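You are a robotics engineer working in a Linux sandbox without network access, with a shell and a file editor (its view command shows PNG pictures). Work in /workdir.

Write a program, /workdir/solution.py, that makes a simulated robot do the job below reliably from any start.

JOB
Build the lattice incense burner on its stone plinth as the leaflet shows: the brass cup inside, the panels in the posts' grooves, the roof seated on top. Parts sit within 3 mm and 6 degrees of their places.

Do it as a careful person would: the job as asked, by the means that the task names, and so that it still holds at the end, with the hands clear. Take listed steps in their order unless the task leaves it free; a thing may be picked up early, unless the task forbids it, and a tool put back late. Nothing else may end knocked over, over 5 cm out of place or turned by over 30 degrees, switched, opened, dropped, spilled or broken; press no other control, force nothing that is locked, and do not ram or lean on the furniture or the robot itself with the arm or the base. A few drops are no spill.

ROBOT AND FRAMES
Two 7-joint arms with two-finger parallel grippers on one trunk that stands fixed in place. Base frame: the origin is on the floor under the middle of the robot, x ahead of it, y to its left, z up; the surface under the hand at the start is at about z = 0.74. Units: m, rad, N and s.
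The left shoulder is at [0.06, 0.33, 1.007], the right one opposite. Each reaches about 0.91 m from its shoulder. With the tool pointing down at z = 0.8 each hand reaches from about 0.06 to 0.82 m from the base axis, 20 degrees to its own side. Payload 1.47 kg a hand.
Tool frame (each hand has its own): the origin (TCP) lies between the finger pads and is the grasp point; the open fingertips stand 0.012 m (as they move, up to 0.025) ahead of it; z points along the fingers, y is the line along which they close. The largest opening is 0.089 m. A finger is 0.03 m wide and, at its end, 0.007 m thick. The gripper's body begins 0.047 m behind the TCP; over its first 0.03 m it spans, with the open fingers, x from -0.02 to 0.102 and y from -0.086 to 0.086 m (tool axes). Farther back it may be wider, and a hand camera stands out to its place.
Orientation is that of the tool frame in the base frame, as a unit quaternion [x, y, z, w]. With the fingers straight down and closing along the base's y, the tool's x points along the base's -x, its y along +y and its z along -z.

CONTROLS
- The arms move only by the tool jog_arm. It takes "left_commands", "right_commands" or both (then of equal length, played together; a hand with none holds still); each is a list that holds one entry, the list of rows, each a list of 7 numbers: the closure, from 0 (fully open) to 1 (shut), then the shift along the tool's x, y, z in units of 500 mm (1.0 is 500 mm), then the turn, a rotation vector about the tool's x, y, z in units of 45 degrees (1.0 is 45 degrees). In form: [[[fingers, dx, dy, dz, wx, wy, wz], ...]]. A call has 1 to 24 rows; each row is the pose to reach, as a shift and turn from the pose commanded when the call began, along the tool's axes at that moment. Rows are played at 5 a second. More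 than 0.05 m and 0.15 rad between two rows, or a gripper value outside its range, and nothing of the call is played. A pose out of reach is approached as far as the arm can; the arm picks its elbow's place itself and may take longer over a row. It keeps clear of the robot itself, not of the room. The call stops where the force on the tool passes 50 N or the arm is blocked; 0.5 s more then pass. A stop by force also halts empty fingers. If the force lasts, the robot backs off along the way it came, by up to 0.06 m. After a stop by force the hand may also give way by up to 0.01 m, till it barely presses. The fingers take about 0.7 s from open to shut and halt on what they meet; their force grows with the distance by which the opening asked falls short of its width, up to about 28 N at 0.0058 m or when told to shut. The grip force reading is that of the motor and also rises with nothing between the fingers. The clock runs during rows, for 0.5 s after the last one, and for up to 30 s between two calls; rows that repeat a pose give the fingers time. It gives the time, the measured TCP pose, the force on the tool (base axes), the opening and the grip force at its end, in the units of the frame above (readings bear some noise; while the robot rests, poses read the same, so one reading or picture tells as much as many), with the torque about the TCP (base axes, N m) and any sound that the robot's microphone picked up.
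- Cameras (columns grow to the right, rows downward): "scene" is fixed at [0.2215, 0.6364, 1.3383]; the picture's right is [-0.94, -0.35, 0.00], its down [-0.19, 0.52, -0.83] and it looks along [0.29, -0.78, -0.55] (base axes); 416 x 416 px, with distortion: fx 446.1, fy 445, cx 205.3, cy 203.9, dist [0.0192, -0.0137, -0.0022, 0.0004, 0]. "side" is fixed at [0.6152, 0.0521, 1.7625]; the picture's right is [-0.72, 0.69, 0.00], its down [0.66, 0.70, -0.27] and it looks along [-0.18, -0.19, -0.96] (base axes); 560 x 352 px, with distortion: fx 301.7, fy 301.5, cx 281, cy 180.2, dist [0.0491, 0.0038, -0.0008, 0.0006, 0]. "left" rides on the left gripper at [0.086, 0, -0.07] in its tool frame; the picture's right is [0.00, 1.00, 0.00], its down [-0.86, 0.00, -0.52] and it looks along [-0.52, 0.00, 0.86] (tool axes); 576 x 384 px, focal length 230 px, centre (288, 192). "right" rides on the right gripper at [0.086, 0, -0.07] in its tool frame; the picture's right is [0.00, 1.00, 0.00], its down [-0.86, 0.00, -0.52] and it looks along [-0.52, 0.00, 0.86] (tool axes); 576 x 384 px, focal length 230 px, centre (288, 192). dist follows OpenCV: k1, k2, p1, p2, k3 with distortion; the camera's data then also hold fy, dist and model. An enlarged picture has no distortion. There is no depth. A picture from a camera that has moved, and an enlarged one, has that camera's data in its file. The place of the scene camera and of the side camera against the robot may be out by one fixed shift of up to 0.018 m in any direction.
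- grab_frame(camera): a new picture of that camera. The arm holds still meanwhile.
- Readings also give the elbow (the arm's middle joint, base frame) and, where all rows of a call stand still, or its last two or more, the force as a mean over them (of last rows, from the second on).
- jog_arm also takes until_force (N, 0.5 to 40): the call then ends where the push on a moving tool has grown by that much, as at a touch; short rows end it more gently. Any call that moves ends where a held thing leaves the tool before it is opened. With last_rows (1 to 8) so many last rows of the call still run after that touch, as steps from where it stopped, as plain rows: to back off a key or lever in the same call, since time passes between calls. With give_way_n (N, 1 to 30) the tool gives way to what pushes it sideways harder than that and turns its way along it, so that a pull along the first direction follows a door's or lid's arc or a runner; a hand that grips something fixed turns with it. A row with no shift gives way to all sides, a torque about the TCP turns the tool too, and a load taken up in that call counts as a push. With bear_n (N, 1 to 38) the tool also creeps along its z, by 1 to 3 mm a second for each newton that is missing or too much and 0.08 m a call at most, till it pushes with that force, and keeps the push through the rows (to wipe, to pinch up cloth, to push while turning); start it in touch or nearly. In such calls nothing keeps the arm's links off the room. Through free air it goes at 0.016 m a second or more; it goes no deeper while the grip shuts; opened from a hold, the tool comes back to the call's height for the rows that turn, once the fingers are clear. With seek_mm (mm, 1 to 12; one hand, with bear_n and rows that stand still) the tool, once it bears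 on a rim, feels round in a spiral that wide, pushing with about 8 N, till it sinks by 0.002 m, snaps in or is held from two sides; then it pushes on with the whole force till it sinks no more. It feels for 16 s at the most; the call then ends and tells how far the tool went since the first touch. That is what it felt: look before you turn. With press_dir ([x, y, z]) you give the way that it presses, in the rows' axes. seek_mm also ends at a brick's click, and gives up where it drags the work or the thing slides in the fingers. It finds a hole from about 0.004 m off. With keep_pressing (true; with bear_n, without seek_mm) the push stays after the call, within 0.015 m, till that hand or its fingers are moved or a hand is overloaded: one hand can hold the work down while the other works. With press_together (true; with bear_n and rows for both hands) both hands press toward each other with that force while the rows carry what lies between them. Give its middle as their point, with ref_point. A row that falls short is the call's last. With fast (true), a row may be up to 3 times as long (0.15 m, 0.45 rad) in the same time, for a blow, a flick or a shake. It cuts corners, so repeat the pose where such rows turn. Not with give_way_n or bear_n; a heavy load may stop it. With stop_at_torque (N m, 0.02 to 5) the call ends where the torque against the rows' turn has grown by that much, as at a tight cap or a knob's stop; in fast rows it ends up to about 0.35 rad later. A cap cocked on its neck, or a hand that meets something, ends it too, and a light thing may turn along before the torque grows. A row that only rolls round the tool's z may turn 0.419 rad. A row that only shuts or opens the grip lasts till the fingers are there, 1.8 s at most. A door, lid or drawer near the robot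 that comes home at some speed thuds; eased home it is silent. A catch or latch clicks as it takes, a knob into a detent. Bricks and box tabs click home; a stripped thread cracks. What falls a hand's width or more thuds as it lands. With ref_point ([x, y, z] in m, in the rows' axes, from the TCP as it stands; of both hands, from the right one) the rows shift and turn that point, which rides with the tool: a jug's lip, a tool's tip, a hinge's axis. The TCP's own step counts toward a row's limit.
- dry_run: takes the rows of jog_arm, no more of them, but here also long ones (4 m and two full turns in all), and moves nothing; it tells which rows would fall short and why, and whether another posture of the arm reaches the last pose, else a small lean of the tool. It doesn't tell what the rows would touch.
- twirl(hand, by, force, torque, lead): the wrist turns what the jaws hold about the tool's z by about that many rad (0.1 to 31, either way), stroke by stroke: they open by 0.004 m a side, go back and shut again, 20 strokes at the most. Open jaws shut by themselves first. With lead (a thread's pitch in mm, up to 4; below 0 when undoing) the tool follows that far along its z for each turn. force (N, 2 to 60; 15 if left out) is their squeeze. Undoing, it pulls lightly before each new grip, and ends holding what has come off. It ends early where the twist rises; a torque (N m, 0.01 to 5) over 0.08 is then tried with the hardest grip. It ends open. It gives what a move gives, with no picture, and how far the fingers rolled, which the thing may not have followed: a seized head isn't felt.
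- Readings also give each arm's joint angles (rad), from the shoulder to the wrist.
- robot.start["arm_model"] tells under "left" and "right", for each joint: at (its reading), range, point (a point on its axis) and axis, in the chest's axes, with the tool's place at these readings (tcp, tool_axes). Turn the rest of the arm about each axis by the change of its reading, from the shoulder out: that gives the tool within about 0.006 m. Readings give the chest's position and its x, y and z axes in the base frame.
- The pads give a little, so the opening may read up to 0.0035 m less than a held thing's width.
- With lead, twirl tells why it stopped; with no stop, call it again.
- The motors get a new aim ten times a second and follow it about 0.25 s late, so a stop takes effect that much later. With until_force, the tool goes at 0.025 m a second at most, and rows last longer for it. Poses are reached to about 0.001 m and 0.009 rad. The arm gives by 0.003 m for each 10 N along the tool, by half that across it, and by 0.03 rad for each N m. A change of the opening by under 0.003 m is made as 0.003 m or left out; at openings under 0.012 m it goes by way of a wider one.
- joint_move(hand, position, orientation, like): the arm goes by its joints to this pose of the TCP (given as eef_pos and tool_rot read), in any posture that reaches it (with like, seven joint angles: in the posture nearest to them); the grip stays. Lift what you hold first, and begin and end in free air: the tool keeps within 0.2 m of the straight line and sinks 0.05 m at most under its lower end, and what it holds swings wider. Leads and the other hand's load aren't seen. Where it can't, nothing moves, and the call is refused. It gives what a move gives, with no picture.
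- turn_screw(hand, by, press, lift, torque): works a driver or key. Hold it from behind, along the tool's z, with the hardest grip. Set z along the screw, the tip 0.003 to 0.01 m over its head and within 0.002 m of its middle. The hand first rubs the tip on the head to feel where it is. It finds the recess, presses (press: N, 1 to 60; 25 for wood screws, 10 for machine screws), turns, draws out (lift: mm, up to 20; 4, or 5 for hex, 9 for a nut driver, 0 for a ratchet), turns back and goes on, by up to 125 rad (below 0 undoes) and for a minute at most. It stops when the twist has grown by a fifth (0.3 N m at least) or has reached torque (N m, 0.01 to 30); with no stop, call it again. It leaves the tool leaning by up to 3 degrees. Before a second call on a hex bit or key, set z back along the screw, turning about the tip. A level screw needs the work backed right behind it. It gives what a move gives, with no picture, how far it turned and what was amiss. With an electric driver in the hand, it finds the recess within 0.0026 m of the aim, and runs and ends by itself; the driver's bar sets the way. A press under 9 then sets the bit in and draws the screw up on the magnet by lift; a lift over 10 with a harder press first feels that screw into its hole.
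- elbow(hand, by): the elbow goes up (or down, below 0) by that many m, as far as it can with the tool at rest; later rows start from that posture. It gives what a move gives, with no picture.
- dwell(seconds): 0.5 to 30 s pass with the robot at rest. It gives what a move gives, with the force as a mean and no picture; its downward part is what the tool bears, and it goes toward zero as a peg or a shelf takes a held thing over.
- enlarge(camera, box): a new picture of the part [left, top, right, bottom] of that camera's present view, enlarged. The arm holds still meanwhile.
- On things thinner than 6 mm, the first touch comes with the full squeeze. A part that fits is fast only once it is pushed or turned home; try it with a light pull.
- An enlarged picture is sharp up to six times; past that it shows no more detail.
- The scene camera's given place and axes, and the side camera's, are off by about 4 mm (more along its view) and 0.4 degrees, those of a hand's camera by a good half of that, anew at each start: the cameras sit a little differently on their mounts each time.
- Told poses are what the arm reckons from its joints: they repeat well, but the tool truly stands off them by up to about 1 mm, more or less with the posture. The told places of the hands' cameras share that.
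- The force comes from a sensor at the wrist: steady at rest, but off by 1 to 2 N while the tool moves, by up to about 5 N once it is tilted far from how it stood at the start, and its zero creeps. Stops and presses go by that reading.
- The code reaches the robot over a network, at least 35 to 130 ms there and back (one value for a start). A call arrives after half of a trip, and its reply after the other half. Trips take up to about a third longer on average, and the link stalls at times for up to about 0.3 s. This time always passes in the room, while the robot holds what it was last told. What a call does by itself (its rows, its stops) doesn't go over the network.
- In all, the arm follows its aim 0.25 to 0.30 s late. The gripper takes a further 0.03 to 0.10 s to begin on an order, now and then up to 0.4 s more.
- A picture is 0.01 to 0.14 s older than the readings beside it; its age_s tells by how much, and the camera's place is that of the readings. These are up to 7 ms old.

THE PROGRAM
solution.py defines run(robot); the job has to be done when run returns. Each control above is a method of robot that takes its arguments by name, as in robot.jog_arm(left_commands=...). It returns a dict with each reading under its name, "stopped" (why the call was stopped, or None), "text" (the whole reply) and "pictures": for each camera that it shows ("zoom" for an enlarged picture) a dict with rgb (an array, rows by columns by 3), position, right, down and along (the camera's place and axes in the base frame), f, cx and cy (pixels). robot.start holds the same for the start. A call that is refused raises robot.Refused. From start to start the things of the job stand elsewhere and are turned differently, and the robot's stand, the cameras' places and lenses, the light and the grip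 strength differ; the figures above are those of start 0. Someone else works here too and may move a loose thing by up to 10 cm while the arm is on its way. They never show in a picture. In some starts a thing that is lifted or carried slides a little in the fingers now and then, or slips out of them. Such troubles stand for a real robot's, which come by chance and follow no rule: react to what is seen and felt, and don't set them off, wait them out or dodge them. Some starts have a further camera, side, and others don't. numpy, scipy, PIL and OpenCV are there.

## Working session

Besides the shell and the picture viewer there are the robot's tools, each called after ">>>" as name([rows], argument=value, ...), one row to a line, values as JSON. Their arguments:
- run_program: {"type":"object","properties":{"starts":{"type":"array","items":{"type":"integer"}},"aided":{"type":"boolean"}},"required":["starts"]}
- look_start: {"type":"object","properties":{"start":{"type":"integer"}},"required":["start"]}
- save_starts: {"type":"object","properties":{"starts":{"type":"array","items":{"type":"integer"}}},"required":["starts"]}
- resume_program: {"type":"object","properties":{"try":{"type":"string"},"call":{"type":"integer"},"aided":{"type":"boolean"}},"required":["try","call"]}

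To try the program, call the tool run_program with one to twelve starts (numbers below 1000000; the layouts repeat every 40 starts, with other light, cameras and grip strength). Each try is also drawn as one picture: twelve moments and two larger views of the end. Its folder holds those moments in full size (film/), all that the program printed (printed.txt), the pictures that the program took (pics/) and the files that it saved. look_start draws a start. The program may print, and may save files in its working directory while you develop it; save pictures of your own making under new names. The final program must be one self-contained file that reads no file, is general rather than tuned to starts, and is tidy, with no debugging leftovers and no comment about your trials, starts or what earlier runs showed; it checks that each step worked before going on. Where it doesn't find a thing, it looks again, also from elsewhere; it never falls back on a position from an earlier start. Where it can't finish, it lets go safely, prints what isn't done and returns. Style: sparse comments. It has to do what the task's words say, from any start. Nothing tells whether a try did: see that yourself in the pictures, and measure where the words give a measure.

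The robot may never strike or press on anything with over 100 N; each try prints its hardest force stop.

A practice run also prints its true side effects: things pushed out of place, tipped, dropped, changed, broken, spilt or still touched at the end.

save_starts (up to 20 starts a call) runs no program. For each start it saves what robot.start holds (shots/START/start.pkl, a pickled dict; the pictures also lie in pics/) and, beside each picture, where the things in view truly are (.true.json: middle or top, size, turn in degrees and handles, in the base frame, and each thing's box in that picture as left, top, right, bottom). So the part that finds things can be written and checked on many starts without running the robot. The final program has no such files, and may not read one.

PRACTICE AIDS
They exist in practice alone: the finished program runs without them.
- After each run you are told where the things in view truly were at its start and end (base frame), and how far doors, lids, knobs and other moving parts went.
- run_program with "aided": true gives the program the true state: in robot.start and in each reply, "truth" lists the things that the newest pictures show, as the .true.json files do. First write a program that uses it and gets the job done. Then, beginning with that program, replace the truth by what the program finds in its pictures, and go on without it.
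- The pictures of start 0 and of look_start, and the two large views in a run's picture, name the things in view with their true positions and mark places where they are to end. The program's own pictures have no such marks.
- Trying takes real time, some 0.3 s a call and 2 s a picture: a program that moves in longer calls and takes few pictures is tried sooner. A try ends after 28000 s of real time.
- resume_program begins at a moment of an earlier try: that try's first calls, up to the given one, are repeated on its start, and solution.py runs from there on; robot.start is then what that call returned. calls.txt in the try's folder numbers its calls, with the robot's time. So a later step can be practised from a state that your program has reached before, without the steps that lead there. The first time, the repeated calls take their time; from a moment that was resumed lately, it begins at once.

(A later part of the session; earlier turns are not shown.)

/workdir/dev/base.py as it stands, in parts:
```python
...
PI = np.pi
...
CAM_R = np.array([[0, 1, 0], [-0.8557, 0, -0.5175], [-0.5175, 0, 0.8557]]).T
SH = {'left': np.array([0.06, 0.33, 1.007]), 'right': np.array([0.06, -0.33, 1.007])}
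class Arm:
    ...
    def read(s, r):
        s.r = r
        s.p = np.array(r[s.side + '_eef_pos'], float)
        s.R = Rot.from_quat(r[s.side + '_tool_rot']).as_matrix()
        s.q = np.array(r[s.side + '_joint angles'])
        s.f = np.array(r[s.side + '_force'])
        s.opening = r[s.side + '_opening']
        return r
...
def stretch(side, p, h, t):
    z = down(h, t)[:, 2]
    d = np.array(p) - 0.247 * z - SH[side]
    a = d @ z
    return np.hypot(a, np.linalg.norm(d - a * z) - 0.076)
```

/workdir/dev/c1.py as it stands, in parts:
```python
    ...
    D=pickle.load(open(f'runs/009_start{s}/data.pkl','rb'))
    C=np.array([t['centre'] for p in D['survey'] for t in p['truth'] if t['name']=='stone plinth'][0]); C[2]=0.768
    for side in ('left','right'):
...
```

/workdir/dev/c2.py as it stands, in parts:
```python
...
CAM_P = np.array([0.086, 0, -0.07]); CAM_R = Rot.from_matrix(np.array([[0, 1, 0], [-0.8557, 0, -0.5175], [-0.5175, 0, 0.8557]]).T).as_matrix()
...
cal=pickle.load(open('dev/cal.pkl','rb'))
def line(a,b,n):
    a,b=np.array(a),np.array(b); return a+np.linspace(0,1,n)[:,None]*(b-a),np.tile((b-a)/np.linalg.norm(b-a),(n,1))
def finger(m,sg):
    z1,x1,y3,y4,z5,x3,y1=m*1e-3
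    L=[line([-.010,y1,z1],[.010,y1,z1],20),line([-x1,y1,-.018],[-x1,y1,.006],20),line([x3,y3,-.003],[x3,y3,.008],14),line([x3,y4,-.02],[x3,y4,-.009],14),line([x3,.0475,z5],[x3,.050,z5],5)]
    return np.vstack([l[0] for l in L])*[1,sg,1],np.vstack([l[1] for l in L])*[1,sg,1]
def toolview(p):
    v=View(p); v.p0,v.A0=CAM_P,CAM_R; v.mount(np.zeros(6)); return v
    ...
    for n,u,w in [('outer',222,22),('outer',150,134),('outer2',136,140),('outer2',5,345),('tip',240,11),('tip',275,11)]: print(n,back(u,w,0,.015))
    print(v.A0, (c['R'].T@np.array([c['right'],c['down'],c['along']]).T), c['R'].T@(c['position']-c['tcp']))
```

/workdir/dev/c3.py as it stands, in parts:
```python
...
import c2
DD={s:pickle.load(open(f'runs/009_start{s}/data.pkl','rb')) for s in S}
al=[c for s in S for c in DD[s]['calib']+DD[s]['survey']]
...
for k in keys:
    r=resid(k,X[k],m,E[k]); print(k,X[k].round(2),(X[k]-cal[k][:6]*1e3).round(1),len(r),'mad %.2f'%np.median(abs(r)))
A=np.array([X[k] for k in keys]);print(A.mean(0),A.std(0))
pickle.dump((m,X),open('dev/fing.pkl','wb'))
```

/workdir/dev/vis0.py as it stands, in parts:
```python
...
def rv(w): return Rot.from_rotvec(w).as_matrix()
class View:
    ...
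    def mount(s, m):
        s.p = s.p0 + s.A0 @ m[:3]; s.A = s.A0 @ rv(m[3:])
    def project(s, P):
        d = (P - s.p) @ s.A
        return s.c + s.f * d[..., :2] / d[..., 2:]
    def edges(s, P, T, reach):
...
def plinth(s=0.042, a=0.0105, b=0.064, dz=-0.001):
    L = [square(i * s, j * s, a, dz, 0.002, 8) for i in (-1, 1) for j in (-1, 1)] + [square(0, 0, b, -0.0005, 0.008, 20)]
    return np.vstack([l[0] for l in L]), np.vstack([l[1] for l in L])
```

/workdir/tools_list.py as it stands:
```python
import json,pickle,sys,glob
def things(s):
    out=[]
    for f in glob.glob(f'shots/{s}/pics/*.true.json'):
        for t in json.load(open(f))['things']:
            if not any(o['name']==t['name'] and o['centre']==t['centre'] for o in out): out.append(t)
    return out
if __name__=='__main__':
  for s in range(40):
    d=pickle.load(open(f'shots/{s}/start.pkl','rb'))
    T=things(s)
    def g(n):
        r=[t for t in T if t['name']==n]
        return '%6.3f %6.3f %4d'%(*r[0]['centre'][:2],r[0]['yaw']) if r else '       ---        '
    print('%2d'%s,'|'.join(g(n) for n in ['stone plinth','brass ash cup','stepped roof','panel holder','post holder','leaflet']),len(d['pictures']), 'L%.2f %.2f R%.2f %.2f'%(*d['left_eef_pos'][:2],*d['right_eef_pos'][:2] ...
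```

```bash
cd /workdir; cat > dev/c4.py <<'E'
import sys; sys.path.insert(0,'dev')
from c2 import *
m,X=pickle.load(open('dev/fing.pkl','rb'))
for k in [(0,'left'),(33,'right'),(3,'left'),(13,'left')]:
    D=pickle.load(open(f'runs/009_start{k[0]}/data.pkl','rb'))
    c=[c for c in D['calib'] if c['side']==k[1] and 'tips' in c][0]
    print(k,c['opening'],[(t['f'],t['cx'],t['cy']) for t in c['tips']], [ (t['position']-c['position'])*1e3 for t in c['tips']], c['R'].T@(c['position']-c['tcp'])*1e3)
    for t,sg in zip(c['tips'],(-1,1)):
        v=toolview(t); v.mount(X[k]*1e-3); P,T=finger(m,sg); e,n,ok=v.edges(P,T,4)
        r=((v.project(P)-e)*n).sum(1)*sg; r[~ok]=np.nan
        print('  ',' | '.join(' '.join('%.1f'%x for x in r[a:b:3]) for a,b in((0,20),(20,40),(40,54),(54,68),(68,73))))
E
python3 dev/c4.py| sed 's/  */ /g'
```

```text
(0, 'left') 0.0888 [(1003.4, 741.8, -165.8), (1003.4, -161.5, -165.8)] [array([-0.1, -0.1, 0. ]), array([-0.1, 0. , 0. ])] [ 85.463 0.05 -69.885]
 -0.6 -0.4 -0.1 0.1 0.3 0.4 0.5 | nan nan -0.8 -0.5 -0.1 0.1 0.6 | -0.9 -0.5 -0.4 0.0 0.1 | 0.0 0.1 0.3 0.4 0.5 | 0.1 0.1
 -0.7 -0.5 -0.4 -0.2 0.1 0.2 0.5 | nan nan -0.8 -0.5 -0.4 -0.1 0.2 | -0.5 -0.3 0.0 0.3 0.5 | -0.2 0.2 0.4 0.6 0.8 | 0.0 0.2
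(33, 'right') 0.089 [(1003.4, 741.8, -165.8), (1003.4, -161.5, -165.8)] [array([ 0. , 0. , -0.1]), array([ 0. , 0. , -0.1])] [ 85.687 -0.315 -70.451]
 -1.8 -1.5 -1.1 -0.7 -0.4 0.1 0.5 | nan nan nan 0.0 -0.0 -0.0 -0.2 | 0.8 0.8 0.8 0.8 0.9 | -0.2 -0.1 -0.0 -0.1 -0.0 | 0.2 0.3
 0.1 0.1 0.1 0.1 -0.0 nan -0.1 | nan nan nan -1.1 -0.7 0.1 0.3 | -2.7 -1.9 -1.6 -1.3 -1.0 | -0.1 0.2 0.5 0.5 0.9 | 0.1 0.1
(3, 'left') 0.0888 [(1003.4, 741.8, -165.8), (1003.4, -161.5, -165.8)] [array([0.1, 0.2, 0.1]), array([0.1, 0.2, 0.2])] [ 85.413 -0.151 -69.966]
 -0.3 -0.2 -0.2 -0.2 0.1 0.3 0.4 | nan nan nan -0.1 0.0 0.1 -0.3 | -0.2 -0.2 0.0 -0.0 0.0 | 0.2 0.1 0.0 -0.1 -0.2 | -0.0 -0.1
 -0.1 -0.1 -0.0 0.0 -0.0 0.1 0.1 | nan nan nan -0.4 -0.1 0.0 0.0 | -0.3 -0.2 -0.0 0.1 0.2 | -0.1 0.1 0.2 0.2 0.2 | -0.0 -0.0
(13, 'left') 0.0888 [(1003.4, 741.8, -165.8), (1003.4, -161.5, -165.8)] [array([0., 0., 0.]), array([0. , 0. , 0.1])] [ 85.955 0.129 -69.662]
 0.6 0.4 0.2 0.1 -0.0 -0.2 -0.4 | nan -0.2 -0.2 0.0 0.1 0.4 0.4 | -0.3 -0.3 -0.3 -0.2 nan | 0.2 0.2 0.3 -0.0 -0.1 | nan nan
 -0.3 -0.2 -0.1 -0.1 -0.0 0.1 0.1 | nan 0.6 0.4 0.2 0.0 -0.0 -0.2 | 1.5 1.3 1.1 1.0 1.0 | -0.1 -0.2 -0.4 -0.6 -0.7 | nan nan
```

```bash
cd /workdir; cat > dev/c5.py <<'E'
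import sys; sys.path.insert(0,'dev')
from c2 import *
m,X=pickle.load(open('dev/fing.pkl','rb'))
for k in X:
    D=pickle.load(open(f'runs/009_start{k[0]}/data.pkl','rb'))
    c=[c for c in D['calib'] if c['side']==k[1] and 'tips' in c][0]
    N=[];sd=[]
    for t,sg in zip(c['tips'],(-1,1)):
        v=toolview(t); v.mount(X[k]*1e-3); P,T=finger(m,sg); e,n,ok=v.edges(P,T,5)
        for a,b in((0,20),(20,40),(40,54),(54,68)):
            q=e[a:b][ok[a:b]]; vx,vy,x0,y0=cv2.fitLine(q.astype(np.float32),cv2.DIST_HUBER,0.2,.001,.001).ravel()
            sd.append(np.std((q-[x0,y0])@[vy,-vx]))
            nn=np.cross([(x0-v.c[0])/v.f,(y0-v.c[1])/v.f,1],[vx,vy,0]); N.append(CAM_R@nn/np.linalg.norm(nn))
    N=np.array(N)
    vp=lambda I,ax:(lambda w:w/w[ax])(np.linalg.svd(N[I])[2][-1])*1e3
    a=vp([0,4],0);b=vp([1,5],2);c_=vp([2,6],2);d=vp([3,7],2)
    w=CAM_R@cal[k][3:6]*1e3
    print(k[0],k[1][0],'sd',np.round(sd,2),'x:',a[1:].round(1),'z:',b[:2].round(1),c_[:2].round(1),d[:2].round(1),'plinth',np.round([-w[2],w[1],-w[1],w[0]],1))
E
python3 dev/c5.py| sed 's/  */ /g'
```

```text
0 l sd [0.1 0.09 0.09 0.03 0.02 0.05 0.02 0.02] x: [-0.1 3.8] z: [ 1. -1.7] [-2.6 0.9] [-8.5 2.1] plinth [-11.8 0.4 -0.4 4.8]
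0 r sd [0.04 0.08 0.04 0.06 0.18 0.08 0.97 0.18] x: [0.1 5.8] z: [-3.4 -3.4] [-5. -3.5] [-11.4 -5.4] plinth [ 7.2 4.3 -4.3 -2.5]
1 l sd [0.02 0.05 0.03 0.12 0.02 0.05 0.05 0.03] x: [-0.1 2.6] z: [ 0.3 -5. ] [-0.7 -3.3] [-7.2 -2.3] plinth [-3.6 -0.8 0.8 -2.5]
1 r sd [0.04 0.02 0.02 0.04 0.06 1.19 0.04 0.08] x: [-0.1 0.1] z: [4.2 4.5] [1.1 2.2] [-5. 0.3] plinth [-6.6 5.8 -5.8 3.9]
3 l sd [0.11 0.31 0.04 0.02 0.03 0.05 0.03 0.05] x: [4.3 2.4] z: [0.4 3.5] [-2. 4.6] [-8.1 6.1] plinth [ 6.2 1.5 -1.5 2.3]
3 r sd [0.02 0.03 0.02 0.02 0.04 0.03 0.05 0.05] x: [0.6 1.9] z: [0.2 3.5] [-1.1 2.4] [-7.4 0.6] plinth [ 8.3 2. -2. 0.4]
5 l sd [0.11 0.05 0.11 0.18 0.03 0.04 0.05 0.05] x: [0.3 3.4] z: [-0.4 -1.9] [-1. 0.2] [-8. 1.5] plinth [14.2 3.8 -3.8 -1.3]
5 r sd [0.03 0.04 0.05 0.04 0.02 0.04 0.04 0.23] x: [-2.6 -4.4] z: [8. 0.2] [ 5.2 -1.6] [-0.9 -2.7] plinth [-8. -2.6 2.6 -0.3]
8 l sd [0.06 0.06 0.04 0.03 0.04 0.05 0.04 0.04] x: [-0.3 4.2] z: [-0.5 -1. ] [-3.4 0.9] [-9.7 2.2] plinth [14.5 4.9 -4.9 -4.7]
8 r sd [0.03 0.03 0.02 0.03 0.03 0.03 0.03 0.06] x: [-2.6 0.5] z: [2.2 0.2] [ 0.5 -1.5] [-5.2 -3.1] plinth [ 3. -3.4 3.4 -3.2]
13 l sd [0.04 0.04 0.04 0.11 0.04 0.03 0.04 0.05] x: [0.1 0.5] z: [1.6 3.1] [-1.7 3.7] [-5.1 4.9] plinth [13. -3.8 3.8 -3.8]
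13 r sd [0.07 0.02 1.04 0.04 0.09 0.08 0.08 0.06] x: [ 0.3 -2.3] z: [ 1.8 -0.7] [ 1.7 -2.6] [-3.4 -3.5] plinth [14.4 6.8 -6.8 -8.8]
16 l sd [0.03 0.05 0.02 0.22 0.03 0.04 0.05 0.06] x: [1.8 1.1] z: [ 1.1 -1. ] [-0.8 1.2] [-6.9 2.6] plinth [ 6.9 2.4 -2.4 -2.7]
16 r sd [0.03 0.03 0.02 0.03 0.1 0.12 1.33 0.82] x: [2.1 6.7] z: [-4. 0.3] [-6.9 -2.2] [-11.5 -3. ] plinth [31.6 -0.7 0.7 -8.4]
21 l sd [0.05 0.04 1.45 1.02 0.06 0.07 0.04 0.09] x: [-2.3 2.5] z: [ 1. -2.3] [-0.6 -2.2] [-6.3 -0.3] plinth [-0.7 -4.6 4.6 -1.1]
21 r sd [0.04 0.05 0.03 0.05 0.02 0.04 0.03 0.1 ] x: [-0.6 -0.1] z: [ 2.2 -2.4] [ 0.8 -4.2] [-5.8 -7.3] plinth [ 5. -0.9 0.9 -4.4]
26 l sd [0.03 0.76 0.03 0.14 0.02 0.03 0.03 0.03] x: [-1.5 4.6] z: [-1. -3.7] [-4. -1.8] [-8.5 -1.3] plinth [ 2.1 -1.7 1.7 -7. ]
26 r sd [0.03 0.03 0.03 0.03 1.28 0.04 0.06 0.06] x: [-1.5 0. ] z: [2.4 3.4] [ 0.3 -0.1] [-5.2 -0.4] plinth [ 3.1 -4.3 4.3 3.6]
30 l sd [0.03 0.04 0.03 0.04 0.03 0.04 0.04 0.06] x: [3.1 4.7] z: [-2.3 -1.8] [-3.5 -0.2] [-9.7 1.4] plinth [-5.3 1.7 -1.7 3.8]
30 r sd [0.04 0.03 0.04 0.05 0.07 0.14 0.05 0.06] x: [-1.9 3.6] z: [ 1.1 -0.8] [-2.1 -2.5] [-7.7 -5. ] plinth [ 6.5 -0.2 0.2 -2.7]
33 l sd [0.05 0.21 0.02 0.03 0.03 0.05 0.04 0.04] x: [0.4 5.5] z: [-1.7 -0.4] [-4.2 0.7] [-9.7 2.4] plinth [ 2.5 1.3 -1.3 -2.9]
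33 r sd [0.04 0.04 0.04 0.04 0.06 0.14 0.15 0.1 ] x: [-1. 5.3] z: [-2.1 2. ] [-4. -0.3] [-9.4 -1.6] plinth [ 8.8 2.6 -2.6 -2.3]
36 l sd [0.03 0.04 0.1 0.03 0.04 0.04 0.03 0.07] x: [0.3 1.7] z: [1.3 4.9] [1.3 4.8] [-7.3 7.7] plinth [ 3.1 -2.9 2.9 6.5]
36 r sd [0.04 0.07 0.04 0.1 0.11 0.1 0.13 0.08] x: [-2.6 3.3] z: [0.1 0.4] [-2.6 -1. ] [-5.4 -1.6] plinth [-0.9 -0.2 0.2 -0.1]
```

```bash
cd /workdir; cat > dev/c6.py <<'E'
import sys; sys.path.insert(0,'dev')
from c2 import *
import c2
c2.CAM_P[:]=[0.0856,0,-0.070]
DD={s:pickle.load(open(f'runs/009_start{s}/data.pkl','rb')) for s in S}
keys=[(s,side) for s in S for side in('left','right')]
V={k:[toolview(t) for c in DD[k[0]]['calib'] if c['side']==k[1] and 'tips' in c for t in c['tips']] for k in keys}
def finger(m,sg):
    z1,x1,y3,y3b,y4,y4b,z5=m*1e-3; y1=.0444;x3=.015
    L=[line([-.010,y1,z1],[.010,y1,z1],20),line([-x1,y1,-.012],[-x1,y1,.007],20),line([x3,y3,-.003],[x3,y3b,.008],14),line([x3,y4,-.02],[x3,y4b,-.009],14),line([x3,.0475,z5],[x3,.050,z5],5)]
    return np.vstack([l[0] for l in L])*[1,sg,1],np.vstack([l[1] for l in L])*[1,sg,1]
OUT=np.r_[[1]*20,[-1]*20,[1]*14,[1]*14,[1]*5]
m=np.array([12.3,15.0,51.7,51.7,52.2,52.4,12.1]); X={k:np.zeros(7) for k in keys}
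def resid(k,x,m,E):
    r=[]
    for v,sg,(e,n,ok) in zip(V[k],(-1,1),E):
        v.mount(x[:6]*1e-3); uv=v.project(finger(m,sg)[0]); mid=v.project(np.array([0.005,sg*.047,0]))
        r.append((((uv-e)*n).sum(1)+x[6]*np.sign(((uv-mid)*n).sum(1)))[ok])
    return np.r_[np.concatenate(r),x*[.5,.5,.5,.4,.4,.4,3]*.3]
for it,reach in enumerate((50,25,10,5,3,3,3,3)):
    E={}
    for k in keys:
        E[k]=[]
        for v,sg in zip(V[k],(-1,1)):
            v.mount(X[k][:6]*1e-3); E[k].append(v.edges(*finger(m,sg),reach))
        X[k]=least_squares(lambda x:resid(k,x,m,E[k]),X[k],loss='cauchy',f_scale=reach/8).x
    if it>=2:
        f=lambda y:np.concatenate([resid(k,y[7+7*i:14+7*i],y[:7],E[k]) for i,k in enumerate(keys)])
        y=np.r_[m,np.concatenate([X[k] for k in keys])]
        for _ in range(4):
            r=f(y); J=np.array([(f(y+1e-3*e)-r)/1e-3 for e in np.eye(len(y))]).T; w=1/(1+(r/(reach/8))**2)
            y=y-np.linalg.solve(J.T@(J*w[:,None]),J.T@(w*r))
        m=y[:7]
        for i,k in enumerate(keys): X[k]=y[7+7*i:14+7*i]
    print(reach,m)
for k in keys:
    r=resid(k,X[k],m,E[k]); print(k,X[k].round(2),len(r),'mad %.2f'%np.median(abs(r)))
A=np.array([X[k] for k in keys]);print(A.mean(0),A.std(0))
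pickle.dump((m,X),open('dev/fing.pkl','wb'))
E
time python3 dev/c6.py | sed 's/  */ /g'
cat > dev/c7.py <<'E'
import sys; sys.path.insert(0,'dev')
from vis0 import *
m,X=pickle.load(open('dev/fing.pkl','rb'))
al=[]
for (s,side),mt in X.items():
    D=pickle.load(open(f'runs/009_start{s}/data.pkl','rb'))
    C=np.array([t['centre'] for p in D['survey'] for t in p['truth'] if t['name']=='stone plinth'][0]); C[2]=0.768
    out=[]
    for p in D['calib']:
        if p['side']!=side: continue
        v=View(p); v.mount(mt[:6]*1e-3); x=np.r_[C,0,0,0]; P0,T0=plinth(.042,.0104,.064)
        for reach in (10,4,2,2):
            e,n,ok=v.edges(P0@rv(x[3:]).T+x[:3],T0,reach)
            x=least_squares(lambda x:((v.project(P0@rv(x[3:]).T+x[:3])-e)*n).sum(1)[ok],x,loss='cauchy',f_scale=reach/4,x_scale=1e-3).x
        out.append((x-np.r_[C,0,0,0])*1e3)
        al.append(np.r_[(x[:3]-C)@v.A*1e3,x[3:]@v.A*1e3])
    out=np.array(out); print(s,side[0],out.mean(0).round(2),out.std(0).round(2))
print(np.mean(al,0),np.std(al,0))
E
python3 dev/c7.py | sed 's/  */ /g'
```

```text
50 [12.3 15. 51.7 51.7 52.2 52.4 12.1]
25 [12.3 15. 51.7 51.7 52.2 52.4 12.1]
10 [11.464 15.647 51.311 51.299 52.262 52.213 10.175]
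5 [11.315 14.785 51.939 51.935 52.883 52.833 10.988]
3 [11.05 14.147 52.405 52.398 53.359 53.309 11.452]
3 [10.999 13.852 52.623 52.618 53.581 53.532 11.74 ]
3 [10.976 13.781 52.675 52.67 53.635 53.586 11.795]
3 [10.948 13.802 52.66 52.653 53.62 53.57 11.742]
(0, 'left') [-0.34 -0.4 -5.06 14.58 0.41 0.26 0.16] 153 mad 0.25
(0, 'right') [-0.58 -1.62 1.01 7.11 -1.75 2.46 -0.21] 144 mad 0.19
(1, 'left') [-0.47 -0.27 -2.12 2.55 4.35 2.49 0.05] 148 mad 0.08
(1, 'right') [ 0.57 -2.3 3.97 -3.09 -1.28 -2.37 0.03] 143 mad 0.09
(3, 'left') [-0.18 -1.14 -0.9 5.56 0.72 -6.47 0. ] 148 mad 0.08
(3, 'right') [-0.63 -0.38 -2.63 4.25 -9.09 -0.67 0.1 ] 152 mad 0.22
(5, 'left') [-0.74 -0.9 -0.87 1.19 -1.61 1.09 0.09] 151 mad 0.12
(5, 'right') [ 1.22 0.3 -5.73 -1.17 7.67 0.13 0.04] 143 mad 0.18
(8, 'left') [ 0.12 0.42 -0.79 -1.79 5.54 -0.88 -0.21] 143 mad 0.11
(8, 'right') [ 1.08 1.32 -1.06 -2.43 5.97 0.69 -0.15] 143 mad 0.20
(13, 'left') [-0.97 2.17 -2.74 -1.86 -7.81 -0.49 -0.18] 141 mad 0.14
(13, 'right') [ 0.48 -0.45 1.1 -6.48 2.62 -1.57 -0.07] 139 mad 0.12
(16, 'left') [ 0.26 -0.16 0.21 -3.54 5.63 -2.4 -0.05] 141 mad 0.10
(16, 'right') [ 0.39 0.77 -4.71 10.09 1.43 -1.53 0.12] 143 mad 0.12
(21, 'left') [-1.08 -2.26 0.9 0.24 -4.79 4.44 -0.03] 142 mad 0.20
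(21, 'right') [ 0.88 -0.82 1.76 -2.61 7.39 0.84 -0.22] 149 mad 0.19
(26, 'left') [ 0.26 -0.34 -4.3 13.37 6.16 2.06 -0.01] 152 mad 0.16
(26, 'right') [ 0.62 -0.22 2.68 -9.54 -0.17 -0.83 -0.07] 140 mad 0.20
(30, 'left') [ 0.33 -0.61 0.37 0.26 9.15 -3.42 -0.1 ] 149 mad 0.18
(30, 'right') [ 0.68 -0.64 2.06 -3.6 4.95 1.1 -0.34] 147 mad 0.11
(33, 'left') [ 0.52 -1.02 -2.27 9.24 5.88 -1.34 0.02] 148 mad 0.16
(33, 'right') [ 1.47 -2.89 -1.4 8.76 8.35 -2.7 0.34] 143 mad 0.25
(36, 'left') [ 0.54 1. 1.6 -13.01 5.32 -5.64 -0.09] 141 mad 0.11
(36, 'right') [ 0.01 -0.61 -0.39 0.53 -2.57 1.46 -0.17] 150 mad 0.07
[ 0.184 -0.461 -0.806 1.192 2.186 -0.553 -0.039] [0.674 1.124 2.492 6.73 4.935 2.479 0.145]
0 l [ 1.79 -0.94 1.04 -7.18 -9.82 -0.58] [0.97 1.09 0.53 5.19 4.73 0.41]
0 r [ 0.01 1.55 0.44 3.27 -1.93 -0.72] [0.63 0.6 0.3 1.09 2.73 0.83]
1 l [ 0.27 0.2 -0.24 -0.67 -1.3 -1.64] [0.35 0.63 0.22 1.74 1.08 0.41]
1 r [-0.01 0.56 0.03 -0.32 0.47 -0.29] [0.22 0.42 0.4 0.7 1.33 0.39]
3 l [ 0.47 -0.69 -0.08 -3.66 -1.31 2.15] [0.55 0.65 0.1 2.2 2.96 0.38]
3 r [ 0.67 1.47 0.42 6.06 -0.19 0.09] [0.69 0.59 0.21 2.02 3.68 1.19]
5 l [ 0.83 -0.33 0.4 -1.21 -1.91 -2.31] [0.21 0.52 0.29 1.96 1.42 1.02]
5 r [ 0.82 0.62 0.47 -3.47 -6.4 3.02] [0.41 0.91 0.19 3.98 2.9 1.1 ]
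8 l [ 0.5 -0.64 0.27 -3.33 3.51 2.57] [0.4 0.14 0.3 3.17 2.71 0.79]
8 r [ 0.44 0.53 -0.14 -4.35 -2.14 3.56] [0.28 0.19 0.22 1.25 1.65 0.82]
13 l [ 0.85 1.99 -0.56 4.06 0.92 3.08] [0.66 0.65 0.44 1.07 2.13 1.65]
13 r [-0.58 1.16 -0.19 -0.96 2.65 2.48] [0.5 0.11 0.98 1.54 2.44 0.25]
16 l [ 1.02 -0.43 0.04 -4.58 1.04 3.28] [0.26 0.41 0.19 2.69 2.45 0.72]
16 r [ 1.42 0.38 0.98 3.08 -5.88 0.43] [0.51 0.46 0.24 1.25 1.28 0.35]
21 l [ 0.7 0.47 -0.33 2.46 -2.9 -2.92] [0.28 0.5 0.35 1.57 2.13 0.7 ]
21 r [ 0.59 0.18 0.11 -3.82 -2.4 1.54] [0.34 0.35 0.16 1.55 2.26 0.75]
26 l [ 1.77 -0.92 0.9 -7.69 -9.21 2.43] [0.83 1.14 0.56 4.72 5.2 0.44]
26 r [ 0.45 0.18 -0.48 -4.03 2.36 2.14] [0.14 0.34 0.23 2.44 3.45 0.49]
30 l [ 0.73 0.04 -0.32 -5.8 2.08 0.83] [0.29 0.4 0.16 2.9 3.36 0.92]
30 r [-0.75 0.74 -0.19 -5.16 0.09 0.8 ] [0.03 0.3 0.12 0.44 1.66 0.27]
33 l [ 1.03 -0.82 0.38 -6.9 -1.63 3.19] [0.69 0.68 0.31 2.13 4.35 0.77]
33 r [ 0.97 -0.2 -0.26 -4.88 -8.05 5.68] [0.63 1.01 0.3 5.34 2.9 0.85]
36 l [-1.02 0.05 -1.62 -3.94 13.63 6.06] [0.58 0.57 0.4 7.66 3.56 1.05]
36 r [ 0.74 1.66 0.8 3.34 0.93 -0.78] [0.39 0.45 0.32 1.73 1.34 0.76]
[-0.255 -0.909 -0.243 1.606 2.491 -0.986] [0.739 0.762 0.766 5.804 4.838 1.902]
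real	0m25.061s
user	0m27.558s
sys	0m0.192s
```

```bash
cd /workdir; cat > dev/c8.py <<'E'
import sys; sys.path.insert(0,'dev')
from c2 import *
import c2
c2.CAM_P[:]=[0.0856,0,-0.070]
DD={s:pickle.load(open(f'runs/009_start{s}/data.pkl','rb')) for s in S}
keys=[(s,side) for s in S for side in('left','right')]
V={k:[toolview(t) for c in DD[k[0]]['calib'] if c['side']==k[1] and 'tips' in c for t in c['tips']] for k in keys}
def finger(m,sg):
    z1,x1,y3,y3b,y4,y4b,z5=m*1e-3; y1=.0444;x3=.015
    L=[line([-.010,y1,z1],[.010,y1,z1],20),line([-x1,y1,-.012],[-x1,y1,.007],20),line([x3,y3,-.003],[x3,y3b,.008],14),line([x3,y4,-.02],[x3,y4b,-.009],14),line([x3,.0475,z5],[x3,.050,z5],5)]
    return np.vstack([l[0] for l in L])*[1,sg,1],np.vstack([l[1] for l in L])*[1,sg,1]
m0,X0=pickle.load(open('dev/fing.pkl','rb'))
E={}
for k in keys:
    E[k]=[]
    for v,sg in zip(V[k],(-1,1)):
        v.mount(X0[k][:6]*1e-3); E[k].append(v.edges(*finger(m0,sg),3)); v.f0,v.c0=v.f,v.c.copy()
def resid(k,x,m,E,pri):
    r=[]
    for v,sg,(e,n,ok) in zip(V[k],(-1,1),E):
        v.f=v.f0*(1+x[7]*1e-3); v.c=v.c0+x[8:10]*v.f0*1e-3
        v.mount(x[:6]*1e-3); uv=v.project(finger(m,sg)[0]); mid=v.project(np.array([0.005,sg*.047,0]))
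        r.append((((uv-e)*n).sum(1)+x[6]*np.sign(((uv-mid)*n).sum(1)))[ok])
    return np.r_[np.concatenate(r),x*pri*.1]
for name,pri in (('f',[.5,.5,.5,.4,.4,.4,3,.1,100,100]),('f+pp',[.5,.5,.5,.4,.4,.4,3,.1,.1,.1])):
    pri=np.array(pri)
    f=lambda y:np.concatenate([resid(k,y[7+10*i:17+10*i],y[:7],E[k],pri) for i,k in enumerate(keys)])
    y=np.r_[m0,np.concatenate([np.r_[X0[k],0,0,0] for k in keys])]
    for _ in range(6):
        r=f(y); J=np.array([(f(y+1e-3*e)-r)/1e-3 for e in np.eye(len(y))]).T; w=1/(1+(r/.3)**2)
        y=y-np.linalg.solve(J.T@(J*w[:,None]),J.T@(w*r))
    A=y[7:].reshape(-1,10)
    print(name,y[:7],'mad',np.median(abs(f(y))),'\n',A.mean(0),'\n',A.std(0))
print(A.round(1))
pickle.dump((y[:7],dict(zip(keys,A))),open('dev/fing2.pkl','wb'))
E
time python3 dev/c8.py | sed 's/  */ /g'
```

```text
f [11.541 14.127 52.388 52.356 53.388 53.311 11.918] mad 0.12035268185435967 
 [ 0.208 -0.582 -0.504 0.079 2.006 -0.451 0.166 4.335 -0.001 -0. ] 
 [0.681 1.271 2.179 4.695 4.863 2.437 0.108 5.931 0.001 0. ]
f+pp [14.002 20.365 47.79 47.766 48.695 48.622 7.179] mad 0.08221925018657494 
 [ 0.459 3.522 4.88 0.695 -5.147 0.814 0.165 3.92 -6.382 -0.248] 
 [ 1.189 1.039 2.043 8.172 12.371 3.038 0.476 9.243 15.15 18.504]
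[[ -0.3 3. 2.7 9.2 0.2 0.3 0.4 -12.7 0.5 -0.7]
 [ -1.1 3.2 6. -3.3 12.8 -0.2 -0.4 11.9 13.5 16.3]
 [ -0.3 3.8 3.8 0.3 3.8 2.7 0.2 1.5 0.8 2.7]
 [ 0.6 3.2 7.6 -19.3 -5.1 -1.7 -0.5 25.3 -4.7 29.2]
 [ 0. 3.3 4.8 -2.9 -2.8 -5.9 -0.1 5.6 -2.5 11.6]
 [ -1.4 3.3 3.8 4.6 14.2 -4.7 0.5 -2.3 20.7 -4.2]
 [ -1. 3.4 4.6 -0. 8.8 -0.8 0.2 6. 10.5 3.3]
 [ 2.4 4.3 0.7 -3.6 -27.6 6. 0.5 -1.8 -31.8 1.3]
 [ 0.7 3.7 5. 8.4 -9.3 1.9 0.3 0.3 -12.3 -16.4]
 [ 2. 5.2 4.3 -1.9 -22.6 5.6 -0.1 6. -25.9 -2.2]
 [ -1.6 5.7 2.9 1. 12.6 -3.9 0. 3.2 19. -7.2]
 [ 0.8 2.1 7.6 8.5 -6.2 0.2 0.8 -6.2 -8.2 -27.8]
 [ 0.8 3.3 5.9 3.4 -9. 0.3 0.4 2.3 -12.7 -11.9]
 [ 0.3 5.7 0.6 -2.7 0.1 -1.3 -0.2 8.7 -2.1 19.9]
 [ -1.7 2.7 5.7 -7.6 16.3 0.4 -0.1 13.4 20.2 15.7]
 [ 1.5 4.2 6.2 -13. -13. 4.5 -0.6 16.7 -18.7 18.8]
 [ 0.7 3.2 3. 7.9 -6.6 4.3 0.3 -9.3 -11.1 0.2]
 [ 0.9 1.1 9.6 21.8 -8.8 1. 1.6 -14.1 -8.4 -55.5]
 [ 1. 3.9 5.3 -2.1 -8.9 -0.2 -0.1 10.9 -15.5 6. ]
 [ 1.1 3.9 6.3 -5.8 -9.3 3.6 -0.4 17.2 -13.1 7.2]
 [ 1.1 3.1 4. 3.4 -11.5 1.8 0.2 -0.2 -15.6 5.7]
 [ 2.7 2. 4.5 -0.6 -29.5 4.8 0.4 4.2 -34.5 15.6]
 [ 1.6 3.7 7.1 11.1 -21.4 -0.4 0.8 0. -22.3 -35.3]
 [ -0.1 3.6 4.9 -0.1 -0.7 1.2 0. 7.6 1.5 1.8]]
real	0m16.380s
user	0m17.647s
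sys	0m0.176s
```

```bash
cd /workdir; cat > dev/c9.py <<'E'
import sys; sys.path.insert(0,'dev')
from c2 import *
import c2
c2.CAM_P[:]=[0.0856,0,-0.070]
exec(open('dev/c8.py').read().split('def resid')[0].split('c2.CAM_P[:]')[1].split('\n',1)[1])
rows=[]
seg=((0,20),(20,40),(40,54),(54,68),(68,73))
for k in keys:
    row=[]
    for v,sg,(e,n,ok) in zip(V[k],(-1,1),E[k]):
        v.mount(np.zeros(6)); P,T=finger(m0,sg); uv=v.project(P); mid=v.project(np.array([0.005,sg*.047,0]))
        for a,b in seg:
            q=e[a:b][ok[a:b]]
            if len(q)<3: row+=[np.nan]*2; continue
            vx,vy,x0,y0=cv2.fitLine(q.astype(np.float32),cv2.DIST_WELSCH,0.3,.001,.001).ravel(); nn=np.array([vy,-vx]); 
            nn*=np.sign(nn@(uv[(a+b)//2]-mid)); d=([x0,y0]-uv[[a,b-1]])@nn
            row+=[d.mean(),(d[1]-d[0])/np.linalg.norm(uv[a]-uv[b-1])*1e3]
    rows.append(row)
A=np.array(rows).reshape(24,2,5,2)
sym=A.mean(1); asy=(A[:,1]-A[:,0])/2
for k,s_,a_ in zip(keys,sym,asy): print(k[0],k[1][0],'sym off',s_[:,0].round(1),'slope',s_[:4,1].round(1),'asym',a_[:,0].round(1),a_[:4,1].round(1),[c['opening'] for c in DD[k[0]]['calib'] if c['side']==k[1]][0])
for n,M in (('sym',np.c_[sym[:,:4,0],sym[:,:4,1]*.1]),('asy',np.c_[asy[:,:4,0],asy[:,:4,1]*.1])):
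    M=M-M.mean(0); u,s_,vt=np.linalg.svd(M); print(n,s_/np.sqrt(24))
E
python3 dev/c9.py | sed 's/  */ /g'
```

```text
0 l sym off [ 13. 15. -25.3 -27.5 -10.9] slope [ 11.5 -12.6 24.2 22. ] asym [-2.3 -2.6 2.8 3.1 0.1] [-1.2 3.4 -2.3 -0.6] 0.0888
0 r sym off [-11.2 4.9 -8.9 -9.8 -25. ] slope [-3.1 -3.2 5.5 4.1] asym [-7.5 -8.3 8.2 8.8 0.8] [ -5.6 9.9 -12.3 -12.8] 0.0888
1 l sym off [ 6.7 5.8 -9.8 -11. nan] slope [ 5.8 -5.2 9.6 8.3] asym [ 0.7 -1. 1.1 1.8 nan] [ 0.6 5.8 -4.8 -3.5] 0.0888
1 r sym off [-21.2 -1.1 2.4 1.7 -25.9] slope [-14.7 -0.5 -0.8 -0.1] asym [ 4. 5. -5.2 -6. -1.2] [ 2.8 -8.3 7.6 5.6] 0.0888
3 l sym off [ -1.4 6.9 -11.7 -13. -14.9] slope [ 0.8 -5.7 10.9 10. ] asym [ 0.4 3. -2.3 -3.2 -2.9] [-6. -6.5 6.9 7.9] 0.0888
3 r sym off [ 7.8 7.7 -12.8 -14.2 -3.6] slope [ 7.2 -6.6 12.3 11.1] asym [-15.5 -14.5 14.9 15.1 -1. ] [-11.6 9. -12.5 -12.4] 0.0888
5 l sym off [ 0.9 5.1 -8.5 -9.7 -8.2] slope [ 3. -4.6 8.7 6.9] asym [-8.3 -8.7 9. 9.7 0.3] [-6.1 8.9 -9.2 -7. ] 0.0887
5 r sym off [ 22.9 10.3 -17.6 -19.6 nan] slope [ 12.9 -12.6 22. 19.9] asym [ 18.3 18.5 -19.4 -20. nan] [ 16.2 -15.8 17.6 14.4] 0.0887
8 l sym off [ 4.6 -0.5 0.4 0.1 nan] slope [ 6.1 1.2 -2.2 -2.6] asym [ 7.4 7.3 -7.2 -7.3 nan] [ 5.5 -5.3 8.3 7.7] 0.0888
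8 r sym off [ 8. -3. 5.5 5.3 nan] slope [ 6.1 1.8 -4.3 -4.2] asym [ 15.6 15.4 -16.2 -16.6 nan] [ 14.3 -13.5 14.8 11.7] 0.0888
13 l sym off [16. -2.4 4.3 4.1 nan] slope [11.5 1.5 -4.9 -3. ] asym [-16.6 -16.3 17. 17.5 nan] [-11.2 11.1 -13.3 -10.2] 0.0888
13 r sym off [-3. -2.4 4.5 3.9 nan] slope [-3.6 0.9 -2.5 -1.9] asym [ 7.3 7.7 -7.9 -8.6 nan] [ 4.9 -6.5 5.6 4.3] 0.0888
16 l sym off [ 0.1 -0.9 1.5 0.9 nan] slope [ 0.8 0.2 -1. -1.6] asym [ 9. 9.5 -9.2 -9.7 nan] [ 4. -7.4 10.2 10.8] 0.0889
16 r sym off [ 16. 9.5 -15.9 -17.2 nan] slope [15.7 -6.1 11. 11.2] asym [ 5.1 5.6 -5.6 -6.3 nan] [ 0.9 -4.4 3.1 2.8] 0.0889
21 l sym off [ -9.3 5.6 -10. -11.3 -23.4] slope [-4.3 -5.4 10.4 9.4] asym [-15.7 -16.8 17. 18.6 1.4] [ -7.2 17. -19.4 -15.8] 0.0887
21 r sym off [-8.5 -1.6 2.9 2.3 -7.9] slope [-5.9 -0.2 -1.5 -1.2] asym [ 16. 14.8 -15.5 -15.9 1.1] [ 12.3 -10.6 11.6 8.5] 0.0887
26 l sym off [ 10.6 13. -22.1 -24. -10.2] slope [ 10.2 -10.5 19.8 18.8] asym [ 8.9 7.5 -7.8 -7.5 1.5] [ 8.1 -3.3 6. 5.6] 0.0887
26 r sym off [-7.7 -7.2 12.8 12.9 nan] slope [ -5.4 5.4 -12. -10.2] asym [ 5.3 5.7 -6.2 -6.6 nan] [ 5.5 -7.9 6.4 5.4] 0.0887
30 l sym off [-3.3 1.3 -2.4 -3. -6.7] slope [ 0.8 -0.3 0.6 0.2] asym [ 13.8 14.3 -14. -14.8 -0.8] [ 5.4 -11. 14.2 13.6] 0.0887
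30 r sym off [-9. -3.2 5.1 4.9 -6.1] slope [-3.3 1.8 -5.8 -4.9] asym [ 11.3 10.3 -10.9 -11.2 0.9] [10.2 -8.3 7.8 5.8] 0.0887
33 l sym off [ 2.9 10.2 -17.4 -18.9 -15.5] slope [ 5.6 -7.3 15. 13.8] asym [ 11.3 11.3 -11.4 -11.8 -0.2] [ 6.8 -9.6 11.6 11.9] 0.089
33 r sym off [ -4.3 14.6 -24.7 -26.8 -33.8] slope [ 1. -11.5 21.8 20.7] asym [ 22.9 22.6 -23.3 -24.6 -0.2] [ 17.5 -21.6 22.9 19.5] 0.089
36 l sym off [ 0.9 -10.2 17.6 18.1 nan] slope [ 1.9 8.4 -16.3 -16.2] asym [ 11.4 13.8 -13.6 -14.5 nan] [ 7.5 -16.5 19.3 18.4] 0.0888
36 r sym off [-0.3 2.8 -5. -5.9 -5.4] slope [ 2.8 -2.8 3.9 5.3] asym [-3.1 -3.4 3.3 3.5 0.8] [ 0.9 1.9 -4.9 -5. ] 0.0888
sym [18.478 8.97 0.306 0.157 0.055 0.041 0.025 0.023]
asy [22.168 1.009 0.342 0.232 0.142 0.043 0.039 0.029]
```

```bash
cd /workdir; cat > dev/c8.py <<'E'
import sys; sys.path.insert(0,'dev')
from c2 import *
import c2
c2.CAM_P[:]=[0.0856,0,-0.070]
DD={s:pickle.load(open(f'runs/009_start{s}/data.pkl','rb')) for s in S}
keys=[(s,side) for s in S for side in('left','right')]
V={k:[toolview(t) for c in DD[k[0]]['calib'] if c['side']==k[1] and 'tips' in c for t in c['tips']] for k in keys}
def finger(m,sg):
    z1,x1,y3,y3b,y4,y4b,x3,x4,y2,z1b=m*1e-3; y1=.0444
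    L=[line([-.010,y1,z1],[.010,y1,z1b],20),line([-x1,y2,-.012],[-x1,y2,.007],20),line([x3,y3,-.003],[x3,y3b,.008],14),line([x4,y4,-.02],[x4,y4b,-.009],14)]
    return np.vstack([l[0] for l in L])*[1,sg,1],np.vstack([l[1] for l in L])*[1,sg,1]
m0,X0=pickle.load(open('dev/fing.pkl','rb')); m0=np.r_[m0[:6],15,15,44.4,m0[0]]
E={}
for k in keys:
    E[k]=[]
    for v,sg in zip(V[k],(-1,1)):
        v.mount(X0[k][:6]*1e-3); E[k].append(v.edges(*finger(m0,sg),3)); v.f0,v.c0=v.f,v.c.copy()
def resid(k,x,m,E,pri):
    r=[]
    for v,sg,(e,n,ok) in zip(V[k],(-1,1),E):
        v.f=v.f0*(1+x[7]*1e-3)
        v.mount(x[:6]*1e-3); uv=v.project(finger(m,sg)[0]); mid=v.project(np.array([0.005,sg*.047,0]))
        r.append((((uv-e)*n).sum(1)+x[6]*np.sign(((uv-mid)*n).sum(1)))[ok])
    return np.r_[np.concatenate(r),x*pri*.1]
for name,pri in (('f',[.5,.5,.5,.4,.4,.4,3,.1]),('rigid',[.5,.5,.5,.4,.4,.4,3,100])):
    pri=np.array(pri)
    f=lambda y:np.concatenate([resid(k,y[10+8*i:18+8*i],y[:10],E[k],pri) for i,k in enumerate(keys)])
    y=np.r_[m0,np.concatenate([np.r_[X0[k],0] for k in keys])]
    for _ in range(8):
        r=f(y); J=np.array([(f(y+1e-3*e)-r)/1e-3 for e in np.eye(len(y))]).T; w=1/(1+(r/.3)**2)
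        y=y-np.linalg.solve(J.T@(J*w[:,None]),J.T@(w*r))
    A=y[10:].reshape(-1,8)
    print(name,y[:10],'mad',np.median(abs(f(y))),'\n',A.mean(0),'\n',A.std(0))
pickle.dump((y[:10],dict(zip(keys,A))),open('dev/fing2.pkl','wb'))
E
time python3 dev/c8.py | sed 's/  */ /g'; sed -i 's/fing.pkl/fing2.pkl/' dev/c7.py; python3 dev/c7.py | tail -8 | sed 's/  */ /g'
```

```text
f [11.605 13.294 50.218 50.198 57.847 57.786 18.072 9.192 44.078 11.589] mad 0.06717125669841603 
 [ 0.421 -0.601 -0.629 1.113 0.487 -0.013 0.113 4.914] 
 [1.248 1.347 2.304 2.709 2.742 2.218 0.097 1.363]
rigid [10.646 13.351 50.218 50.201 57.986 57.927 18.091 9.029 44.123 10.71 ] mad 0.06800499819214925 
 [ 0.42 -0.372 -0.827 -0.766 0.492 -0.044 0.069 0. ] 
 [1.249 1.349 2.373 2.771 2.76 2.211 0.106 0. ]
26 r [ 0.72 0.56 0.14 0.77 -0.35 0.5 ] [0.18 0.24 0.15 0.78 0.51 0.66]
30 l [ 0.64 0.27 -0.13 -3.22 0.89 -0.92] [0.19 0.32 0.13 1.98 1.89 0.58]
30 r [-0.91 1.06 0.16 -0.28 0.8 -0.56] [0.08 0.13 0.06 0.78 0.93 0.24]
33 l [ 0.36 -0.05 -0.04 -1.21 1.01 1.41] [0.21 0.27 0.14 1.48 1.05 0.38]
33 r [-0.22 -0.29 -0.63 -1.78 0.93 1.68] [0.42 0.37 0.23 1.03 0.73 0.51]
36 l [-0.06 0.04 -0.64 -1.93 4.34 2.58] [0.3 0.35 0.24 2.2 1.35 0.45]
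36 r [ 0.44 1.4 0.83 2.19 1.61 -0.46] [0.27 0.46 0.28 1.9 1.15 0.8 ]
[-0.352 -0.359 -0.12 -0.456 0.948 -0.502] [0.616 0.46 0.508 1.721 2.337 1.652]
real	0m17.516s
user	0m19.149s
sys	0m0.178s
```

```bash
cd /workdir
cat > dev/layouts.py <<'E'
import sys; sys.path.insert(0,'.'); sys.path.insert(0,'dev')
from tools_list import things
import numpy as np
def layout(s):
    T=things(s); g=lambda n:[t for t in T if t['name']==n]
    if g('stone plinth'): C=np.array(g('stone plinth')[0]['centre'][:2])
    elif g('black thumb nut'): C=np.array(g('black thumb nut')[0]['centre'][:2])-[-.13,.6]
    else: C=np.array(g('carousel disc')[0]['centre'][:2])-[-.013,-.8]
    return C,g('grooved post'),g('lattice panel'),g('brass ash cup')[0],g('stepped roof')[0]
if __name__=='__main__':
  from base import *
  def ok(side,xy,zs,h,t,lim):
    az=np.arctan2(*(xy-SH[side][:2])[::-1]); rel=(h-az)%(2*PI)-PI
    return abs(rel)<2.6 and all(stretch(side,[*xy,z],h,t)<lim for z in zs)
  def best(p1,h1,p2,h2,z1,z2,sides='lr'):
    for t in np.arange(0,0.9,0.05):
        for side in SH:
            if side[0] in sides and ok(side,p1,z1,h1,t,.63) and ok(side,p2,z2,h2,t,.63): return t,side[0]
    return 9,'-'
  import itertools
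  for s in range(40):
    C,posts,panels,cup,roof=layout(s)
    socks=[(C+.042*np.array(k),np.arctan2(-k[1],-k[0])) for k in((1,1),(1,-1),(-1,1),(-1,-1))]
    M=[[min(best(np.array(p['centre'][:2]),np.radians(p['yaw'])+k*PI/2,q,np.radians(p['yaw'])+k*PI/2+a-np.radians(p['yaw']+45),(.85,.97),(.85,.97)) for k in range(4)) for q,a in socks] for p in posts]
    b=min(([M[i][j] for i,j in enumerate(pm)] for pm in itertools.permutations(range(4))),key=lambda l:(max(l)[0],sum(x[0] for x in l)))
    slots=[(C+.042*np.array(k),0 if k[1] else PI/2) for k in((1,0),(-1,0),(0,1),(0,-1))]
    M=[[min(best(np.array(p['centre'][:2]),np.radians(p['yaw'])+k*PI,q,a+j*PI,(.83,.96),(.85,.96)) for k in range(2) for j in range(2)) for q,a in slots] for p in panels]
    c=min(([M[pm[j]][j] for j in range(4)] for pm in itertools.permutations(range(4))),key=lambda l:(max(l)[0],sum(x[0] for x in l)))
    print(s,C.round(2),' '.join('%s%.2f'%(x[1],x[0]) for x in b),'|',' '.join('%s%.2f'%(x[1],x[0]) for x in c))
E
python3 dev/layouts.py | sed 's/0\.00/0/g'
```

```text
0 [ 0.54 -0.04] l0 l0 l0 l0 | r0 r0 r0 r0
1 [0.64 0.11] l0 l0.05 l0 l0 | l0 l0 l0 l0
2 [ 0.54 -0.04] l0 l0 l0 l0 | l0 r0 r0 r0
3 [ 0.54 -0.04] l0 l0 l0 l0 | r0 r0 r0 r0
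4 [ 0.59 -0.04] l0 l0.20 l0 l0 | r0 r0 r0 r0
5 [ 0.64 -0.04] l0.55 l0.05 l0.05 l0.15 | r0.15 r0 r0 r0
6 [ 0.54 -0.04] l0 l0 l0 l0 | l0 l0 l0 r0
7 [ 0.64 -0.04] l0 l0.35 l0.05 l0.15 | r0.15 r0 r0 r0
8 [0.69 0.11] l0.10 l0 l0 l0.25 | l0.45 r0.40 r0.65 r0.35
9 [ 0.54 -0.04] l0 l0 l0 l0 | r0 r0 r0 r0
10 [ 0.54 -0.04] l0 l0 l0 l0 | r0 r0 r0 r0
11 [ 0.64 -0.04] l0 l0.35 l0.05 l0.15 | r0.15 r0 r0 r0
12 [0.64 0.06] l0.05 l0.15 l0 l0 | l0.10 r0 l0.15 r0.05
13 [0.69 0.16] l0.30 l0.10 l0.10 l0.50 | l0.35 l0 l0 l0
14 [0.64 0.11] l0 l0.05 l0 l0 | l0 l0 l0.05 r0.15
15 [0.64 0.11] l0 l0.05 l0 l0 | l0.35 r0.15 r0.45 r0.15
16 [0.69 0.16] l0.50 l0.05 l0.05 l0.10 | l0.40 l0 l0.10 r0.50
17 [ 0.54 -0.04] l0 l0 l0 l0 | r0 r0 r0 r0
18 [0.64 0.11] l0 l0.05 l0 l0 | l0 r0.15 l0.20 r0.15
19 [0.69 0.06] l0.50 l0.15 l0.15 l0.70 | l0.60 r0.25 l0.30 r0.20
20 [0.69 0.06] l0 l0.30 l0.05 l0.20 | l0.60 r0.25 l0.20 r0.20
21 [0.64 0.01] l0 l0.25 l0.05 l0.15 | r0.30 r0 r0.10 r0
22 [0.64 0.11] l0 l0.05 l0 l0 | l0.35 r0.15 r0.45 r0.15
23 [ 0.54 -0.04] l0 l0 l0 l0 | l0 r0 r0 r0
24 [ 0.54 -0.04] l0 l0 l0 l0 | r0 r0 r0 r0
25 [0.64 0.06] l0 l0.15 l0 l0 | l0.10 r0 l0 r0.05
26 [0.69 0.01] l0.10 l0.10 -9.00 l0.25 | l0.70 r0.05 r0.30 r0.10
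27 [0.64 0.06] l0 l0.15 l0.05 l0.15 | l0.15 r0 l0 r0.05
28 [0.64 0.06] l0 l0.15 l0 l0 | l0.05 r0 l0.20 r0.05
29 [0.69 0.06] l0.70 l0.15 l0.10 l0.20 | l0.85 r0.25 r0.45 r0.20
30 [0.69 0.16] l0.50 l0.05 l0.05 l0.10 | l0.35 l0 l0 l0
31 [0.64 0.06] l0 l0.15 l0 l0 | l0.40 r0 r0.25 r0.05
32 [0.64 0.06] l0.05 l0.15 l0 l0.05 | r0.45 r0 r0.25 r0.05
33 [ 0.54 -0.04] l0 l0 l0 l0 | l0 r0 r0 r0
34 [0.69 0.06] l0.50 l0.15 l0.15 l0.70 | l0.60 r0.25 l0.15 r0.20
35 [0.64 0.01] l0.05 l0.25 l0 l0 | l0.25 r0 r0.10 r0
36 [0.64 0.11] l0 l0.05 l0 l0 | l0.10 r0.15 l0.30 r0.15
37 [ 0.59 -0.04] l0 l0.20 l0 l0 | r0 r0 r0 r0
38 [ 0.54 -0.04] l0 l0 l0 l0 | r0 r0 r0 r0
39 [0.64 0.06] l0 l0.15 l0 l0 | l0.25 r0 r0.25 r0.05
```

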